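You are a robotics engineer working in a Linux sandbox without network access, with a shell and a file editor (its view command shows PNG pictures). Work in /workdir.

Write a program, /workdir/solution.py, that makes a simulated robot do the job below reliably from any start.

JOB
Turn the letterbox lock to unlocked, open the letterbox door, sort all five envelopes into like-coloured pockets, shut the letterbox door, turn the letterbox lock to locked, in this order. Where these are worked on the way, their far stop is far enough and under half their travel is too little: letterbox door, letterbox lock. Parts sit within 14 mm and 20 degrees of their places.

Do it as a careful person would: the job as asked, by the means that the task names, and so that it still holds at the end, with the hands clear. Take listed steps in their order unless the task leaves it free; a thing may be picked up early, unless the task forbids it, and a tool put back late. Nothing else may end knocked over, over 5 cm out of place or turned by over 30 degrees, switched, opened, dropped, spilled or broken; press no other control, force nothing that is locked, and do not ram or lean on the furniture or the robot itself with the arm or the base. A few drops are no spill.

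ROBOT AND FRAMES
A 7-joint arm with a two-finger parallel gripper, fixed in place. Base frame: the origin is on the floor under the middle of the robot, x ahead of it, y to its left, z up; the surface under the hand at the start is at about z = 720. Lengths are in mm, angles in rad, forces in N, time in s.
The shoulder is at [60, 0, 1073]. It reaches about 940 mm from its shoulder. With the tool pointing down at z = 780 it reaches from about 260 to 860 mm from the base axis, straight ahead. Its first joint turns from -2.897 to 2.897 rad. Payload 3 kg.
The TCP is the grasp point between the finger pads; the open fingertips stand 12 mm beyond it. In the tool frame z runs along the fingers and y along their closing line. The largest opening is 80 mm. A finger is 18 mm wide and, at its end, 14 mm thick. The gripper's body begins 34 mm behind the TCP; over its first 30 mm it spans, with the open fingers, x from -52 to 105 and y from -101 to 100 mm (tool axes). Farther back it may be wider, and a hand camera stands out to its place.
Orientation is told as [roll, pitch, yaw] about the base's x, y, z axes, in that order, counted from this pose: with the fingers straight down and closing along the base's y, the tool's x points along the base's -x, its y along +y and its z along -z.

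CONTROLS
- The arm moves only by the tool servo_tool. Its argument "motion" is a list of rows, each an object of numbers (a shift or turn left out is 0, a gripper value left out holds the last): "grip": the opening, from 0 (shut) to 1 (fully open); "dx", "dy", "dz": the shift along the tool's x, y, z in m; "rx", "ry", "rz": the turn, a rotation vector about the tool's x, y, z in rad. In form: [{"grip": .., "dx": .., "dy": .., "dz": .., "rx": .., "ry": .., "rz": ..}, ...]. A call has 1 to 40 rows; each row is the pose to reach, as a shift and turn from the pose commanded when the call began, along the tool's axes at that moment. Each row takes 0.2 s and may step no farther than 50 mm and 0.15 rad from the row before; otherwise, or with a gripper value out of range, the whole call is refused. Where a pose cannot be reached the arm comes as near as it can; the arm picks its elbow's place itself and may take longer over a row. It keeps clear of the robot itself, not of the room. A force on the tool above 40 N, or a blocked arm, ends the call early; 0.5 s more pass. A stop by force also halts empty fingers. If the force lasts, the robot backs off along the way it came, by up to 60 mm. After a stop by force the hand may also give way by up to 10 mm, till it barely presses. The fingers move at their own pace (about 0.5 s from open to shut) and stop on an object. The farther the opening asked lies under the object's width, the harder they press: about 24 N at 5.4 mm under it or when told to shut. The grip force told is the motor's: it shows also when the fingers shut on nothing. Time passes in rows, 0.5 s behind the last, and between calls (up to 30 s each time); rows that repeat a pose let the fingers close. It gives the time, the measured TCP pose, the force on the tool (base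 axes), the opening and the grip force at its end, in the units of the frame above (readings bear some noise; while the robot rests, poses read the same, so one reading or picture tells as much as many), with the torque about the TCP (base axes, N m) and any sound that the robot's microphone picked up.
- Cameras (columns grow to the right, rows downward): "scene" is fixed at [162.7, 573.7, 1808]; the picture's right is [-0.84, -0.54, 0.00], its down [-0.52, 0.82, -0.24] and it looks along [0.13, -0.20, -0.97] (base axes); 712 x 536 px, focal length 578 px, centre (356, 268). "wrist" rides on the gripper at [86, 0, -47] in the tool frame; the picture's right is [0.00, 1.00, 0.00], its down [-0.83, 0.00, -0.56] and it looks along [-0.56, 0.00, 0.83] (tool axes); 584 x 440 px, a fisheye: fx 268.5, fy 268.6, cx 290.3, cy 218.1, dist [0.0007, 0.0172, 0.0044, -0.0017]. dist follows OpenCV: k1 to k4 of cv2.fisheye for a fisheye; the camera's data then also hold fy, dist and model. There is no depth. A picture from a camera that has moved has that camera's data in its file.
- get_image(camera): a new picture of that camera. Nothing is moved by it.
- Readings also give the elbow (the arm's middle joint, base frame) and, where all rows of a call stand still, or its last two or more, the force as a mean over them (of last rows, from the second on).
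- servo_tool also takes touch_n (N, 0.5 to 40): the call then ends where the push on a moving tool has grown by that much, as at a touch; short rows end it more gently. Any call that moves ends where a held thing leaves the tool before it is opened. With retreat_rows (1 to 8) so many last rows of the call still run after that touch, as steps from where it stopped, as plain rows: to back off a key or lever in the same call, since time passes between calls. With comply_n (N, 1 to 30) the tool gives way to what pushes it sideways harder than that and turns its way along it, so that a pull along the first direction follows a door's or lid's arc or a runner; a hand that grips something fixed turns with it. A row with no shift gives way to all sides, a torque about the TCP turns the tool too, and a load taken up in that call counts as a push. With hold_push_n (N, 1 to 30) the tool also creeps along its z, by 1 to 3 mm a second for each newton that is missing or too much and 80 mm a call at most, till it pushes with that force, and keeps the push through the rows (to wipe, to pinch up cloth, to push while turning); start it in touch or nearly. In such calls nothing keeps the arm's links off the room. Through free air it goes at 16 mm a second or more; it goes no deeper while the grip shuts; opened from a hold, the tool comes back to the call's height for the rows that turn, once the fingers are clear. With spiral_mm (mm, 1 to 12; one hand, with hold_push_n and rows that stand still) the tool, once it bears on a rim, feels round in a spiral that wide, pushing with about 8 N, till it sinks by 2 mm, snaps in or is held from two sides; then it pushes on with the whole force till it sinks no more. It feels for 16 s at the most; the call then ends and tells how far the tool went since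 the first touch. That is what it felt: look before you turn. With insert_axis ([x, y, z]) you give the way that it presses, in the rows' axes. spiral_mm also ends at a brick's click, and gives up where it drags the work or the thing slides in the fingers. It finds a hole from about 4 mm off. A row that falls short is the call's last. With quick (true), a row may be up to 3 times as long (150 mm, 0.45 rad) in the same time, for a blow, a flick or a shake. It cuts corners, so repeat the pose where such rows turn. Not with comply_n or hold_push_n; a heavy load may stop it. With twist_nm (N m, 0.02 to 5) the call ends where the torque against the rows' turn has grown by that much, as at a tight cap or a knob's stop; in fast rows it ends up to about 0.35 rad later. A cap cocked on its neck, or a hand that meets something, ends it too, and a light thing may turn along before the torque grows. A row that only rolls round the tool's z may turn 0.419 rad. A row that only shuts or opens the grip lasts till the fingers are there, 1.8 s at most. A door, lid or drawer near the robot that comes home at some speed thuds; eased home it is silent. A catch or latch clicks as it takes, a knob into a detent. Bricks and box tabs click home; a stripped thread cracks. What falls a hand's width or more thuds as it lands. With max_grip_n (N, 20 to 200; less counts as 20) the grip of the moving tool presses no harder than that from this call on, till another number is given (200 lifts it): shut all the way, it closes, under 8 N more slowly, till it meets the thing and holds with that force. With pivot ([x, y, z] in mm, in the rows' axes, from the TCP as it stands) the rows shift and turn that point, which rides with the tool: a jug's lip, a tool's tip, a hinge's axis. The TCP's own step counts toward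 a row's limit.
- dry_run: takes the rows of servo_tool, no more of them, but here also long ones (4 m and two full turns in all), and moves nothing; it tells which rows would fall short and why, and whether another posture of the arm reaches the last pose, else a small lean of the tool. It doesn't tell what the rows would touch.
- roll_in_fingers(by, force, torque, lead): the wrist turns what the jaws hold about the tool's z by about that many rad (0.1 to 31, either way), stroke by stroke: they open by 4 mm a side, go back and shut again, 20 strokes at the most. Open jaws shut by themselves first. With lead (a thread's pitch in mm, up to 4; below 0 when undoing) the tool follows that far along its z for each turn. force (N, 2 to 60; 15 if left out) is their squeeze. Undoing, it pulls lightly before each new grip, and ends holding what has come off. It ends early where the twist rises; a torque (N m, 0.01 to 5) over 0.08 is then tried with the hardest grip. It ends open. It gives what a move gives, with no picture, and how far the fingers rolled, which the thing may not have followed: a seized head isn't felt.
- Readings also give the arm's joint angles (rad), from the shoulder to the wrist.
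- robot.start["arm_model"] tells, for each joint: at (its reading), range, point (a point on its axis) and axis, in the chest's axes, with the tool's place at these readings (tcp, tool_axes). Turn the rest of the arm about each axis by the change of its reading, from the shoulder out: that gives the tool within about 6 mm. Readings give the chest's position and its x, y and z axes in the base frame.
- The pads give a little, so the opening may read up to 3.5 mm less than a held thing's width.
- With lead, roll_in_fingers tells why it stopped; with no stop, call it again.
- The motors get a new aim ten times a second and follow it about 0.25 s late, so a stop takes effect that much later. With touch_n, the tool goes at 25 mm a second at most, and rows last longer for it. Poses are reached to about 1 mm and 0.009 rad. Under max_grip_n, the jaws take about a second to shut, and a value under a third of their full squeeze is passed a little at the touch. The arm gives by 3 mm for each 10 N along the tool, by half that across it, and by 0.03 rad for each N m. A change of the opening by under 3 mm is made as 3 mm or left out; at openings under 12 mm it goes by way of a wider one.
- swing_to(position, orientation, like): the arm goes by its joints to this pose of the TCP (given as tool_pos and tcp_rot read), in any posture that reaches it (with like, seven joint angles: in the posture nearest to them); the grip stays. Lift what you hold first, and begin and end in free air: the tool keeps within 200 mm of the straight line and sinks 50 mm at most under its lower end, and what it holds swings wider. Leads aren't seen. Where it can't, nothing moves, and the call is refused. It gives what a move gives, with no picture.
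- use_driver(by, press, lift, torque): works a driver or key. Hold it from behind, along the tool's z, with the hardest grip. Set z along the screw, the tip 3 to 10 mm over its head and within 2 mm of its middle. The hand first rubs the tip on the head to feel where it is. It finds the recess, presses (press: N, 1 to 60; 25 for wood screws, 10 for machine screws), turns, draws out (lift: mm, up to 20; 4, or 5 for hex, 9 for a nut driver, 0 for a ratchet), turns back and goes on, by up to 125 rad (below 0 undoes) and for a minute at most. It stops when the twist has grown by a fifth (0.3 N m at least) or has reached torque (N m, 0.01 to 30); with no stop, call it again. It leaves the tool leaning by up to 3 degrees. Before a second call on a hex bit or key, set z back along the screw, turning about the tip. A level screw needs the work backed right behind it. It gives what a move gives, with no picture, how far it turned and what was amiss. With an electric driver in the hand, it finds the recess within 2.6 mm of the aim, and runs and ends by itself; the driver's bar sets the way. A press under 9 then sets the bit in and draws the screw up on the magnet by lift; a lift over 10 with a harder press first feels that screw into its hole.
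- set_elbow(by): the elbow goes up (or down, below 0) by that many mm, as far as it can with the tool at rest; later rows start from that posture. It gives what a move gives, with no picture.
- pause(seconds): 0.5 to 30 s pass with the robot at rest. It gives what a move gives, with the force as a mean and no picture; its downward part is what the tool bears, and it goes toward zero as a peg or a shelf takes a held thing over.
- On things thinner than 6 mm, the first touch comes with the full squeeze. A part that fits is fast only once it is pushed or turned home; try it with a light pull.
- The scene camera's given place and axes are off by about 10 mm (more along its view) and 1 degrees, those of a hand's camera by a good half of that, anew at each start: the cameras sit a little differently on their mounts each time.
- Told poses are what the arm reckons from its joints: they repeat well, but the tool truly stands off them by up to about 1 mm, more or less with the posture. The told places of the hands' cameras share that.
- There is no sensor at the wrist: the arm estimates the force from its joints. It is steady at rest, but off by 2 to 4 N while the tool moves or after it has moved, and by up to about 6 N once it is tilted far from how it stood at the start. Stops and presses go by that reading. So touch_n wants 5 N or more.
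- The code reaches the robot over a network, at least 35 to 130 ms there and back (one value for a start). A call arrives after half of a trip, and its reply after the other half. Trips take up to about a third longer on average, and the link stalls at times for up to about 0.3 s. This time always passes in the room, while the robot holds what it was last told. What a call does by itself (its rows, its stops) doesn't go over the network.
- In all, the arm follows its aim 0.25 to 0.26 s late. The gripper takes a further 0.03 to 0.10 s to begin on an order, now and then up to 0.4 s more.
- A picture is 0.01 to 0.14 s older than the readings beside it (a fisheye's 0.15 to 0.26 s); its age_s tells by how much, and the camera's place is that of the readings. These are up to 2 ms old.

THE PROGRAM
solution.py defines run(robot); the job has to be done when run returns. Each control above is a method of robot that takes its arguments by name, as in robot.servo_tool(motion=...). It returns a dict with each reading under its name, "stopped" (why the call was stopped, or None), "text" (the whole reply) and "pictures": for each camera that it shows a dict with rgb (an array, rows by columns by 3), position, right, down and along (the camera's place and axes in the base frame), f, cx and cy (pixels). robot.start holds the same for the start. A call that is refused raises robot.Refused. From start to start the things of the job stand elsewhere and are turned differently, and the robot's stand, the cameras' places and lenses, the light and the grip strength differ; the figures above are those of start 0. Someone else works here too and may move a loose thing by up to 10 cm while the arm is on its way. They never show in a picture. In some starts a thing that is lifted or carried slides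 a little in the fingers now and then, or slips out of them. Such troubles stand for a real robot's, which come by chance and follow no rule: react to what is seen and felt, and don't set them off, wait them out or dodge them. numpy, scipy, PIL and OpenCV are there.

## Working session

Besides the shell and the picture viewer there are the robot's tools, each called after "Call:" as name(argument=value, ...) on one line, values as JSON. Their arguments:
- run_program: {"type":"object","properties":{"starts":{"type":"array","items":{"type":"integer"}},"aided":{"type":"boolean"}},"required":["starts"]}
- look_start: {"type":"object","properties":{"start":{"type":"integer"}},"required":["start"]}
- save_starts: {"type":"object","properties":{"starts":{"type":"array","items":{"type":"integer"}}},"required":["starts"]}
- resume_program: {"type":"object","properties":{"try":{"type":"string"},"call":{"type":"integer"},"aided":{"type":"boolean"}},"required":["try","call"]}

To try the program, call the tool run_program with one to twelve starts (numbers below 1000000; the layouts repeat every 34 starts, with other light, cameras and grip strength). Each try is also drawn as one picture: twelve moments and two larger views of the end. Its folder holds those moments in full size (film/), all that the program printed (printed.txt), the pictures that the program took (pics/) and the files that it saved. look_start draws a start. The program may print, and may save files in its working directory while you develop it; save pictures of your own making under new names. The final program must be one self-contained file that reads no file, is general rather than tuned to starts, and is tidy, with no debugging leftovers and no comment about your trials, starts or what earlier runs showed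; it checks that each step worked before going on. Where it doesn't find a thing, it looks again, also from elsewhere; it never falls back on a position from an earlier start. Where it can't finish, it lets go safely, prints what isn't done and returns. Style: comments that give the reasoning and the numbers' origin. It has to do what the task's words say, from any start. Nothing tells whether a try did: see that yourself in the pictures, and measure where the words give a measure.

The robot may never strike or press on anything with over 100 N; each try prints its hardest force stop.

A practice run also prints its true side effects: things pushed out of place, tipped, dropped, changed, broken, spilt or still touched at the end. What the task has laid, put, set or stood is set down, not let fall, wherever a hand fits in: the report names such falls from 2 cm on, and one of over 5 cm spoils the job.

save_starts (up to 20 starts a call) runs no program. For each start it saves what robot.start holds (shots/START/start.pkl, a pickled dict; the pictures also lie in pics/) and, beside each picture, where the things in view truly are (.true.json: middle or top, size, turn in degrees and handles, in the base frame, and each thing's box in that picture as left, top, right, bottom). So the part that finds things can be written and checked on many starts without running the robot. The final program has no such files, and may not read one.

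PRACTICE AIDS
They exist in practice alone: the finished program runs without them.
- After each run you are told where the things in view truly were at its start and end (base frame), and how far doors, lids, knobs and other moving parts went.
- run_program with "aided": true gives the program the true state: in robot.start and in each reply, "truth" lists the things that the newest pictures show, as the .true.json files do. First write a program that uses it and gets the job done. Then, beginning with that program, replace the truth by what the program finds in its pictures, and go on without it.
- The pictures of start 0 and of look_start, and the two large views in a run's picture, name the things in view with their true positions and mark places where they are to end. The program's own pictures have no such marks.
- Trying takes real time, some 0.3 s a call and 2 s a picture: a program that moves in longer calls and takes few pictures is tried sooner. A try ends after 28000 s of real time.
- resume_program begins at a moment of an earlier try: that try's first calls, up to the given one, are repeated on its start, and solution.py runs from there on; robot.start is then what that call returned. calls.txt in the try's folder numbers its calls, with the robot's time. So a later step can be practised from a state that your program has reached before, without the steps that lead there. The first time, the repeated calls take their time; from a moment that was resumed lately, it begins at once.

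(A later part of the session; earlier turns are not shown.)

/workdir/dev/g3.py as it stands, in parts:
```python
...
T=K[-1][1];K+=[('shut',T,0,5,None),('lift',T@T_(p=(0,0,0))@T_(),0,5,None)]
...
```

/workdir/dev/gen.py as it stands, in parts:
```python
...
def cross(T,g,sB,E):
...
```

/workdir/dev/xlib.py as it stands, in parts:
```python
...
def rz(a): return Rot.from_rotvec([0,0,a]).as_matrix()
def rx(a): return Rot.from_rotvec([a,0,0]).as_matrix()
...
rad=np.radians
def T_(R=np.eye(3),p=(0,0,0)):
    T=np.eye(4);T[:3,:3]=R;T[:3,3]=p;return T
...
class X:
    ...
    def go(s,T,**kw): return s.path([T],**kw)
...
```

```bash
cd /workdir
cat > dev/geolib.py <<'E'
from scipy.spatial import ConvexHull
import itertools
def ap(T,P): return np.asarray(P,float)@T[:3,:3].T+T[:3,3]
def hull(P):
    P=np.array(P,float);h=ConvexHull(P);eq=np.unique(h.equations.round(6),axis=0);E={}
    for s,e in zip(h.simplices,h.equations):
        for a,b in itertools.combinations(sorted(s),2): E.setdefault((a,b),[]).append(e)
    return dict(P=P,eq=eq,ed=[k for k,v in E.items() if np.abs(v[0]-v[1]).max()>1e-4])
def ring(x,y0,y1,z): return [(i*x,j,z) for i in(-1,1) for j in(y0,y1)]
FPARTS=[hull(ring(9,0,15,11)+ring(9,0,15,-7.5)),hull(ring(9,8.5,17,-7)+ring(9,18.5,27,-24)),hull(ring(11,11,26.5,-24)+ring(11,11,26.5,-36))]
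def toolR(yaw,pitch,roll): return rz(rad(yaw))@rx(-rad(pitch))@np.c_[[0,0,-1],[-1,0,0],[0,1,0]]@rz(rad(roll))
def envF(al,xr,yf=-34.5):
    a=rad(al);u=np.array([0,-np.sin(a),np.cos(a)]);return T_(np.c_[[1,0,0],u,np.cross([1,0,0],u)],[xr-60,yf,4])
CORNER=np.array([-9,-40,-7.5])
def barb(yaw,pitch,roll,s,E,behind,ov):
    R=toolR(yaw,pitch,roll);return T_(R,ap(E,[60-ov,s,-behind])-R@CORNER)
def setup(robot):
    x=X(robot);B=T_(rz(rad(-118)),[711,258,720]);x.box=lambda:B
    x.thing=lambda n:{'sorting rack':T_(rz(rad(162)),[697,-77,720]),'letter stand':T_(rz(rad(-66)),[419,-88,720])}[n];x.truth['letter stand']=1
    x.show=lambda tag='':0
    def st(tag=None):
        e=x.truth['brown envelope'];b=x.truth.get('letterbox',dict(centre=0,yaw=0));c=(np.array(e['centre'])-B[:3,3])@B[:3,:3]
        if tag: print(tag,'env',c.round(1),e['yaw'],e['tilt'],e['foot_top_z'],'box',b['centre'],b['yaw'],'corner',ap(np.linalg.inv(B)@x.T,CORNER).round(1))
        return c
    return x,B,st
E
cat > dev/e7.py <<'E'
def run(robot):
    x,B,st=setup(robot);v=(-10,47,-68,125)
    xr=st()[0]+60;E=envF(-20,xr,-31.6)
    x.go(B@barb(*v,E,-30,2),step=8,turn=.06);x.go(B@barb(*v,E,-20,-2),step=8)
    for b in(-2,0,2,4,6):
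        xr=st()[0]+60;E=envF(-20,xr,-31.6);x.go(B@barb(*v,E,b,-2),step=4)
        for ov in range(0,12):
            x.go(B@barb(*v,E,b,ov));c=st()
            if xr-(c[0]+60)>1.0 or abs(c[1]-7.7)>1.2: break
        st(f'behind {b} ov {ov} xr was {xr:.1f}')
        x.go(B@barb(*v,E,b,-2))
E
cat dev/xlib.py dev/kin.py dev/xplan.py dev/geolib.py dev/e7.py > solution.py
```

```text
(no output)
```

Call:
resume_program(try="runs/010_start32", call=68, aided=true)

```text
start 32: the program ran to its end; ended at 113 s after 42 calls; force stops 0; side effects: none; picture: runs/014_start32/film.png
truly, at the start (base frame, mm): letterbox door middle [677.0, 274.0, 858.0], turned to 0.0 degrees (shut 0.0, open 112.0); sorting rack middle [697.0, -77.0, 776.0], turned 162.0 degrees; brown envelope middle [721.0, 246.0, 832.0], turned 156.0 degrees; red envelope middle [437.0, -80.0, 781.0], turned -66.0 degrees; purple envelope middle [379.0, -106.0, 781.0], turned -66.0 degrees; orange envelope middle [466.0, -67.0, 781.0], turned -66.0 degrees; teal envelope middle [408.0, -93.0, 781.0], turned -66.0 degrees; black key middle [645.0, 224.0, 863.0], turned -24.0 degrees; letterbox middle [717.0, 256.0, 866.0], turned -114.0 degrees
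truly, at the end (base frame, mm): letterbox lock middle [612.0, 461.0, 855.0], turned to 81.7 degrees (shut 0.0, open 90.0); letterbox door middle [656.0, 420.0, 858.0], turned to 112.0 degrees (shut 0.0, open 112.0); sorting rack middle [697.0, -77.0, 776.0], turned 162.0 degrees; brown envelope middle [733.0, 282.0, 832.0], turned 152.0 degrees; red envelope middle [437.0, -80.0, 781.0], turned -66.0 degrees; purple envelope middle [379.0, -106.0, 781.0], turned -66.0 degrees; orange envelope middle [466.0, -67.0, 781.0], turned -66.0 degrees; teal envelope middle [408.0, -93.0, 781.0], turned -66.0 degrees; letterbox middle [712.0, 258.0, 866.0], turned -118.0 degrees; letter stand middle [419.0, -88.0, 738.0], turned -66.0 degrees
truly, parts that move: letterbox door turns from 0 (shut) to 112 (open) degrees: 0 at the start, 0 to 112 on the way, 112 at the end; letterbox lock turns from 0 (shut) to 90 (open) degrees: 81.7 at the start, 81.7 to 81.7 on the way, 81.7 at the end
behind -2 ov 2 xr was 36.5 env [-25.7   7.9 112. ] 152.0 70 [724.0, 940.0] box [711.0, 258.0, 866.0] -118.0 corner [ 34.7   8.5 121.8]
behind 0 ov 6 xr was 34.3 env [-27.9   7.8 112. ] 152.0 70 [724.0, 940.0] box [711.0, 258.0, 866.0] -118.0 corner [ 28.   11.2 120.6]
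behind 2 ov 5 xr was 32.1 env [-29.3   8.2 112. ] 152.0 70 [724.0, 940.0] box [711.0, 258.0, 866.0] -118.0 corner [ 26.5  13.3 119.7]
behind 4 ov 6 xr was 30.7 env [-31.    7.3 112. ] 152.0 70 [724.0, 940.0] box [711.0, 258.0, 866.0] -118.0 corner [ 24.3  14.3 119.1]
behind 6 ov 6 xr was 29.0 env [-32.   9. 112.] 153.0 70 [724.0, 940.0] box [712.0, 258.0, 866.0] -118.0 corner [ 22.6  17.1 118.2]
```

```bash
cd /workdir && ls && ls dev runs && wc -l dev/*.py
```

```text
dev
pics
runs
shots
solution.py
start0
dev:
cal32.npy
e1.py
e2.py
e3.py
e4.py
e5.py
e6.py
e7.py
g1.py
g2.py
g3.py
gen.py
geo.py
geo2.py
geolib.py
kin.py
layouts.py
m1.png
m2.png
mont.py
o1.txt
o2.txt
s1.py
s2.py
s3.py
s4.py
s5.py
s6.py
s7.py
s8.pkl
s8.py
t1.py
t2.py
t3.py
t4.py
t5.py
t6.py
t7.py
tab.py
vis.py
xlib.py
xplan.py

runs:
002_start1
004_start0
005_start0
006_start32
007_start32
008_start32
009_start32
010_start32
011_start32
012_start32
013_start32
014_start32
   19 dev/e1.py
   28 dev/e2.py
   19 dev/e3.py
   16 dev/e4.py
   31 dev/e5.py
   10 dev/e6.py
   11 dev/e7.py
    7 dev/g1.py
   17 dev/g2.py
   28 dev/g3.py
   45 dev/gen.py
   68 dev/geo.py
   36 dev/geo2.py
   25 dev/geolib.py
   78 dev/kin.py
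   33 dev/layouts.py
   15 dev/mont.py
   33 dev/s1.py
   27 dev/s2.py
   37 dev/s3.py
   23 dev/s4.py
   20 dev/s5.py
   14 dev/s6.py
   21 dev/s7.py
   31 dev/s8.py
    7 dev/t1.py
   16 dev/t2.py
   33 dev/t3.py
   13 dev/t4.py
   13 dev/t5.py
   15 dev/t6.py
   15 dev/t7.py
   14 dev/tab.py
   41 dev/vis.py
   72 dev/xlib.py
   38 dev/xplan.py
  969 total
```

```bash
cd /workdir && cat dev/xlib.py dev/kin.py dev/xplan.py dev/geolib.py dev/e7.py
```

```text
import numpy as np, cv2, pickle, time
from scipy.spatial.transform import Rotation as Rot
R0=np.diag([-1.,1,-1])
def rz(a): return Rot.from_rotvec([0,0,a]).as_matrix()
def rx(a): return Rot.from_rotvec([a,0,0]).as_matrix()
def ry(a): return Rot.from_rotvec([0,a,0]).as_matrix()
rad=np.radians
def T_(R=np.eye(3),p=(0,0,0)):
    T=np.eye(4);T[:3,:3]=R;T[:3,3]=p;return T
def pose_of(r): return T_(Rot.from_euler('xyz',r['tcp_rot']).as_matrix()@R0,r['tool_pos'])
def rpy(T): return Rot.from_matrix(T[:3,:3]@R0).as_euler('xyz').tolist()
def unit(v): v=np.array(v,float); return v/np.linalg.norm(v)
def frame(z,x):
    z=unit(z);x=np.array(x,float);x=unit(x-z*(x@z));return np.c_[x,np.cross(z,x),z]
def interp(A,B,t):
    w=Rot.from_matrix(A[:3,:3].T@B[:3,:3]).as_rotvec()
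    return T_(A[:3,:3]@Rot.from_rotvec(w*t).as_matrix(),A[:3,3]+(B[:3,3]-A[:3,3])*t)
def dist(A,B): return np.linalg.norm(A[:3,3]-B[:3,3]),Rot.from_matrix(A[:3,:3].T@B[:3,:3]).magnitude()
class X:
    def __init__(s,robot):
        s.r=robot;s.last=robot.start;s.cmd=pose_of(s.last);s.n=0;s.truth={};s.note(s.last)
    def note(s,r):
        s.last=r
        tr=r.get('truth')
        if tr:
            for t in (tr['things'] if isinstance(tr,dict) else tr): s.truth[t['name']]=t
    @property
    def T(s): return pose_of(s.last)
    def show(s,tag=''):
        r=s.last
        print(tag,'t',r['time_s'],'p',r['tool_pos'],'F',r['wrist_force'],'M',r['wrist_torque'],'op',r['opening'],r['grasp_force'],'q',r['joint angles'],'stop',r['stopped'],r.get('sound',''),flush=True)
    def path(s,Ts,grip=None,step=40,turn=0.13,tag='',**kw):
        P=[];A=s.cmd
        for B in Ts:
            d,a=dist(A,B);n=max(1,int(np.ceil(max(d/step,a/turn)-1e-6)))
            P+=[interp(A,B,(i+1)/n) for i in range(n)];A=B
        while P:
            c,P=P[:40],P[40:];rows=[]
            for B in c:
                D=np.linalg.inv(s.cmd)@B;w=Rot.from_matrix(D[:3,:3]).as_rotvec()
                row=dict(zip(('dx','dy','dz','rx','ry','rz'),map(float,[*(D[:3,3]/1000),*w])))
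                if grip is not None: row['grip']=grip/80
                rows.append(row)
            r=s.r.servo_tool(motion=rows,**kw);s.note(r)
            d,a=dist(c[-1],s.T)
            if r['stopped'] or d>4 or a>0.04 or 'comply_n' in kw or 'hold_push_n' in kw:
                s.cmd=s.T;print('  off',round(d,1),round(a,3),r['text'].replace('\n',' | ')[:600])
                if r['stopped']: break
            else: s.cmd=c[-1]
        s.show(tag);return r
    def go(s,T,**kw): return s.path([T],**kw)
    def grip(s,g,**kw):
        r=s.r.servo_tool(motion=[{'grip':g/80}]*3,**kw);s.note(r);s.show('grip');return r
    def swing(s,T,like=None):
        kw={} if like is None else {'like':[float(v) for v in like]}
        r=s.r.swing_to(position=T[:3,3].tolist(),orientation=rpy(T),**kw);s.note(r);s.cmd=s.T;s.show('swing');return r
    def pic(s,cam='wrist',name=None):
        r=s.r.get_image(camera=cam);p=dict(r['pictures'][cam]);
        tr=r.get('truth')
        if tr:
            for t in (tr['things'] if isinstance(tr,dict) else tr): s.truth[t['name']]=t
        p['T']=s.T;p['truth']=dict(s.truth);p['opening']=s.last['opening'];p['q']=s.last['joint angles']
        name=name or f'{s.n:02d}';s.n+=1
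        pickle.dump(p,open(f'x_{name}_{cam}.pkl','wb'));cv2.imwrite(f'x_{name}_{cam}.png',p['rgb'][...,::-1]);return p
    def box(s):
        d=s.truth['letterbox door'];pv=np.array(d['pivot'][:2])
        if 'letterbox' in s.truth:
            b=s.truth['letterbox'];return T_(rz(rad(b['yaw'])),[*b['centre'][:2],720])
        h=np.array(d['handles'][0][:2]);a=np.arctan2(*(h-pv)[::-1])-np.arctan2(-62.6+44.7,145)
        return T_(rz(a),[*(pv-rz(a)[:2,:2]@[-86,-44.7]),720])
    def thing(s,n):
        b=s.truth[n];return T_(rz(rad(b['yaw'])),[*b['centre'][:2],720])
# ---- arm model
DH=((0,333,0),(0,0,-1),(0,316,1),(82.5,0,1),(-82.5,384,-1),(0,0,1),(88,0,1))
Q_SIGN=np.array([1,1,1,-1,1,-1,1.]);Q_ZERO=np.array([0,0,0,0,0,np.pi,np.pi/4])
QLIM=np.array([[-2.86234, 2.86234], [-1.72788, 1.72788], [-2.86234, 2.86234], [0.10472, 3.03687], [-2.86234, 2.86234], [-0.57596, 3.12414], [-3.64774, 2.07694]])
FOOT=T_(p=(60,0,740))
FLANGE=T_(rz(-np.pi/4+np.pi),(0,0,207))
def links(q):
    q=np.atleast_2d(q);th=q*Q_SIGN+Q_ZERO;n=len(q)
    F=np.empty((n,9,4,4));F[:,0]=FOOT
    c,s=np.cos(th),np.sin(th);A=np.zeros((n,4,4));A[:,3,3]=1
    for i,(a,d,sa) in enumerate(DH):
        ca=1-abs(sa)
        A[:,0,0]=c[:,i];A[:,0,1]=-s[:,i];A[:,0,3]=a
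        A[:,1,0]=s[:,i]*ca;A[:,1,1]=c[:,i]*ca;A[:,1,2]=-sa;A[:,1,3]=-sa*d
        A[:,2,0]=s[:,i]*sa;A[:,2,1]=c[:,i]*sa;A[:,2,2]=ca;A[:,2,3]=ca*d
        F[:,i+1]=F[:,i]@A
    F[:,8]=F[:,7]@FLANGE
    return F
def logR(R):
    v=np.stack([R[...,2,1]-R[...,1,2],R[...,0,2]-R[...,2,0],R[...,1,0]-R[...,0,1]],-1)/2
    s=np.linalg.norm(v,axis=-1);a=np.arctan2(s,(np.trace(R,axis1=-2,axis2=-1)-1)/2)
    return v*(a/np.maximum(s,1e-9))[...,None]
def jac(F):
    z=F[:,1:8,:3,2]*Q_SIGN[None,:,None];r=F[:,8:9,:3,3]-F[:,1:8,:3,3]
    return np.concatenate([np.cross(z,r)/300,z],2).transpose(0,2,1)
def ik(T,q,iters=30,margin=0.05):
    q=np.array(np.atleast_2d(q),float)
    for i in range(iters+1):
        F=links(q);e=np.c_[(T[...,:3,3]-F[:,8,:3,3])/300,logR(T[...,:3,:3]@F[:,8,:3,:3].transpose(0,2,1))]
        err=np.linalg.norm(e,axis=1)
        if i==iters or err.max()<1e-3: break
        J=jac(F);lam=1e-4+0.03*err[:,None,None]**2
        dq=(J.transpose(0,2,1)@np.linalg.solve(J@J.transpose(0,2,1)+lam*np.eye(6),e[...,None]))[...,0]
        dq*=np.minimum(1,0.5/np.maximum(np.abs(dq).max(1),1e-9))[:,None]
        q=np.clip(q+dq,QLIM[:,0]+margin,QLIM[:,1]-margin)
    return q,err<4e-3
SPH=[(0,0,0,60,95),(0,-70,0,50,80),(1,0,-80,0,60),(1,0,-30,0,60),(1,0,0,-120,60),(1,0,0,-170,60),
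(2,0,0,30,60),(2,0,0,80,60),(2,0,-120,0,60),(2,0,-170,0,60),
(3,0,0,-60,55),(3,0,0,-100,60),(3,80,60,0,55),(3,80,20,0,55),
(4,0,0,20,55),(4,0,0,60,55),(4,-80,95,0,60),(4,-80,60,0,55),
(5,0,55,0,55),(5,0,80,0,50),(5,0,0,-220,60),(5,0,45,-175,50),(5,0,75,-135,38),(5,0,88,-95,36),(5,0,92,-55,38),
(6,0,0,0,52),(6,45,10,0,50),(6,88,35,0,50),(6,88,-15,0,48),
(7,0,0,70,46),(7,25,45,82,25),(7,45,25,82,25),(7,42,62,85,22),(7,62,42,85,22)]
SPH+=[(8,0,y,-58,25) for y in(-78,-47,-16,16,47,78)]+[(8,0,y,-94,32) for y in(-72,-36,0,36,72)]
SPH+=[(8,87,0,-49,22),(8,58,0,-72,14),(8,-38,0,-50,19)]
SPH+=[(8,0,y,z,r) for y in(-44,-15,15,44) for z,r in((0,14),(-22,20))]
SPH=np.array(SPH,float);SL=SPH[:,0].astype(int)
def spheres(F,extra=None):
    S=SPH if extra is None else np.r_[SPH,np.c_[np.full(len(extra),8),extra]]
    G=F[:,S[:,0].astype(int)];return np.einsum('nsij,sj->nsi',G[...,:3,:3],S[:,1:4])+G[...,:3,3],S[:,4],S[:,0]
def gap(q,obst,extra=None,detail=False):
    P,r,l=spheres(links(q),extra);m=l>=3;out=[]
    for T,h in obst:
        d=np.abs((P[:,m]-T[:3,3])@T[:3,:3])-h
        out.append((np.linalg.norm(np.maximum(d,0),axis=2)+np.minimum(d.max(2),0)-r[m]).min(1))
    a=l<=2;b=l>=5
    out.append((np.linalg.norm(P[:,a,None]-P[:,None,b],axis=3)-r[a,None]-r[None,b]).min((1,2))-15)
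    a=(l==5)&(np.arange(len(l))>=20)|(l==4);b=l==8
    out.append((np.linalg.norm(P[:,a,None]-P[:,None,b],axis=3)-r[a,None]-r[None,b]).min((1,2))+10)
    return np.array(out).T if detail else np.min(out,0)
def block(F,lo,hi): lo=np.array(lo,float);hi=np.array(hi,float);return F@T_(p=(lo+hi)/2),(hi-lo)/2
def seeds(n,rng=np.random.default_rng(0)): return rng.uniform(QLIM[:,0],QLIM[:,1],(n,7))
def track(Ts,q):
    Q=[];ok=np.ones(len(q),bool)
    for T in Ts:
        q2,o=ik(T,q,8);ok&=o&(np.abs(q2-q).max(1)<0.45);q=q2;Q.append(q)
    return np.array(Q).transpose(1,0,2),ok
def about(p,R): return T_(R,np.array(p)-R@np.array(p,float))
def postures(Ts,obst,n=150,extra=None):
    q,ok=ik(Ts[0],seeds(n),40,0.15);q=q[ok]
    if not len(q): return []
    Q,ok=track(Ts,q);Q=Q[ok]
    if not len(Q): return []
    g=gap(Q.reshape(-1,7),obst,extra).reshape(len(Q),-1).min(1)
    m=np.minimum(Q-QLIM[:,0],QLIM[:,1]-Q).min((1,2))
    sv=np.linalg.svd(jac(links(Q.reshape(-1,7))),compute_uv=False)[:,-1].reshape(len(Q),-1).min(1)
    sc=np.minimum(g,40)/40+np.minimum(m,0.4)/0.4+np.minimum(sv,0.2)/0.2-5*(g<5)
    return [(sc[i],g[i],m[i],sv[i],Q[i]) for i in np.argsort(-sc)]
K=np.array([59,-68,143.]);H=np.array([-86,-44.7,0])
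turn=lambda a:about(K,ry(rad(a)));door=lambda a:about(H,rz(-rad(a)))
def world(x,ang=0,box=True):
    ob=[block(T_(),(-2000,-2000,0),(2000,2000,720)),block(x.thing('sorting rack'),(-128,-86,0),(128,86,125))]
    if 'letter stand' in x.truth: ob.append(block(x.thing('letter stand'),(-118,-58,0),(118,62,116)))
    if box:
        B=x.box();ob+=[block(B,(-108,-50,0),(108,50,292)),block(B@door(ang),(-86,-52,16),(86,-38,262)),block(B@door(ang),(45,-75,130),(73,-20,156))]
    return ob
def jline(a,b,step=0.04):
    n=int(np.abs(b-a).max()/step)+2;return a+(b-a)*np.linspace(0,1,n)[:,None]
def route(a,b,ob,extra=None):
    need=min(25,gap(a,ob,extra)[0]-2,gap(b,ob,extra)[0]-2)
    free=lambda u,v:gap(jline(u,v),ob,extra).min()>=need
    if free(a,b): return [b]
    rng=np.random.default_rng(1);best=None
    for sg in(0.2,0.4,0.7,1.0,1.4):
        for i in range(150):
            v=np.clip((a+b)/2+rng.normal(0,sg,7),QLIM[:,0]+.1,QLIM[:,1]-.1)
            L=np.linalg.norm(v-a)+np.linalg.norm(v-b)
            if (best is None or L<best[0]) and gap(v,ob,extra)[0]>40 and free(a,v) and free(v,b): best=(L,v)
        if best: return [best[1],b]
    raise RuntimeError('no route')
def joints_to(x,b,ob,extra=None):
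    a=np.array(x.last['joint angles'])
    for v in route(a,b,ob,extra):
        n=int(np.abs(v-a).max()/0.7)+1
        for i in range(n):
            q=a+(v-a)*(i+1)/n;x.swing(links(q)[0,8],q);e=np.abs(q-x.last['joint angles']).max()
            if e>0.05: print('   joint error',e)
        a=v
def reach(x,Ts,ob,ob2=None,extra=None):
    r=postures(Ts,ob if ob2 is None else ob2,200,extra);q0=np.array(x.last['joint angles'])
    r.sort(key=lambda t:-t[0]+0.1*np.linalg.norm(t[4][0]-q0));print('posture',np.round(r[0][:4],2),r[0][4][0].round(2),r[0][4][-1].round(2))
    joints_to(x,r[0][4][0],ob,extra)
def tr(x,*n):
    x.note(x.r.get_image(camera='wrist')) if 0 else None
    for k in n:
        t=x.truth.get(k,{});print('    ',k,{a:t[a] for a in('centre','yaw','tilt','now','foot_top_z') if a in t})
from scipy.spatial import ConvexHull
import itertools
def ap(T,P): return np.asarray(P,float)@T[:3,:3].T+T[:3,3]
def hull(P):
    P=np.array(P,float);h=ConvexHull(P);eq=np.unique(h.equations.round(6),axis=0);E={}
    for s,e in zip(h.simplices,h.equations):
        for a,b in itertools.combinations(sorted(s),2): E.setdefault((a,b),[]).append(e)
    return dict(P=P,eq=eq,ed=[k for k,v in E.items() if np.abs(v[0]-v[1]).max()>1e-4])
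def ring(x,y0,y1,z): return [(i*x,j,z) for i in(-1,1) for j in(y0,y1)]
FPARTS=[hull(ring(9,0,15,11)+ring(9,0,15,-7.5)),hull(ring(9,8.5,17,-7)+ring(9,18.5,27,-24)),hull(ring(11,11,26.5,-24)+ring(11,11,26.5,-36))]
def toolR(yaw,pitch,roll): return rz(rad(yaw))@rx(-rad(pitch))@np.c_[[0,0,-1],[-1,0,0],[0,1,0]]@rz(rad(roll))
def envF(al,xr,yf=-34.5):
    a=rad(al);u=np.array([0,-np.sin(a),np.cos(a)]);return T_(np.c_[[1,0,0],u,np.cross([1,0,0],u)],[xr-60,yf,4])
CORNER=np.array([-9,-40,-7.5])
def barb(yaw,pitch,roll,s,E,behind,ov):
    R=toolR(yaw,pitch,roll);return T_(R,ap(E,[60-ov,s,-behind])-R@CORNER)
def setup(robot):
    x=X(robot);B=T_(rz(rad(-118)),[711,258,720]);x.box=lambda:B
    x.thing=lambda n:{'sorting rack':T_(rz(rad(162)),[697,-77,720]),'letter stand':T_(rz(rad(-66)),[419,-88,720])}[n];x.truth['letter stand']=1
    x.show=lambda tag='':0
    def st(tag=None):
        e=x.truth['brown envelope'];b=x.truth.get('letterbox',dict(centre=0,yaw=0));c=(np.array(e['centre'])-B[:3,3])@B[:3,:3]
        if tag: print(tag,'env',c.round(1),e['yaw'],e['tilt'],e['foot_top_z'],'box',b['centre'],b['yaw'],'corner',ap(np.linalg.inv(B)@x.T,CORNER).round(1))
        return c
    return x,B,st
def run(robot):
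    x,B,st=setup(robot);v=(-10,47,-68,125)
    xr=st()[0]+60;E=envF(-20,xr,-31.6)
    x.go(B@barb(*v,E,-30,2),step=8,turn=.06);x.go(B@barb(*v,E,-20,-2),step=8)
    for b in(-2,0,2,4,6):
        xr=st()[0]+60;E=envF(-20,xr,-31.6);x.go(B@barb(*v,E,b,-2),step=4)
        for ov in range(0,12):
            x.go(B@barb(*v,E,b,ov));c=st()
            if xr-(c[0]+60)>1.0 or abs(c[1]-7.7)>1.2: break
        st(f'behind {b} ov {ov} xr was {xr:.1f}')
        x.go(B@barb(*v,E,b,-2))
```

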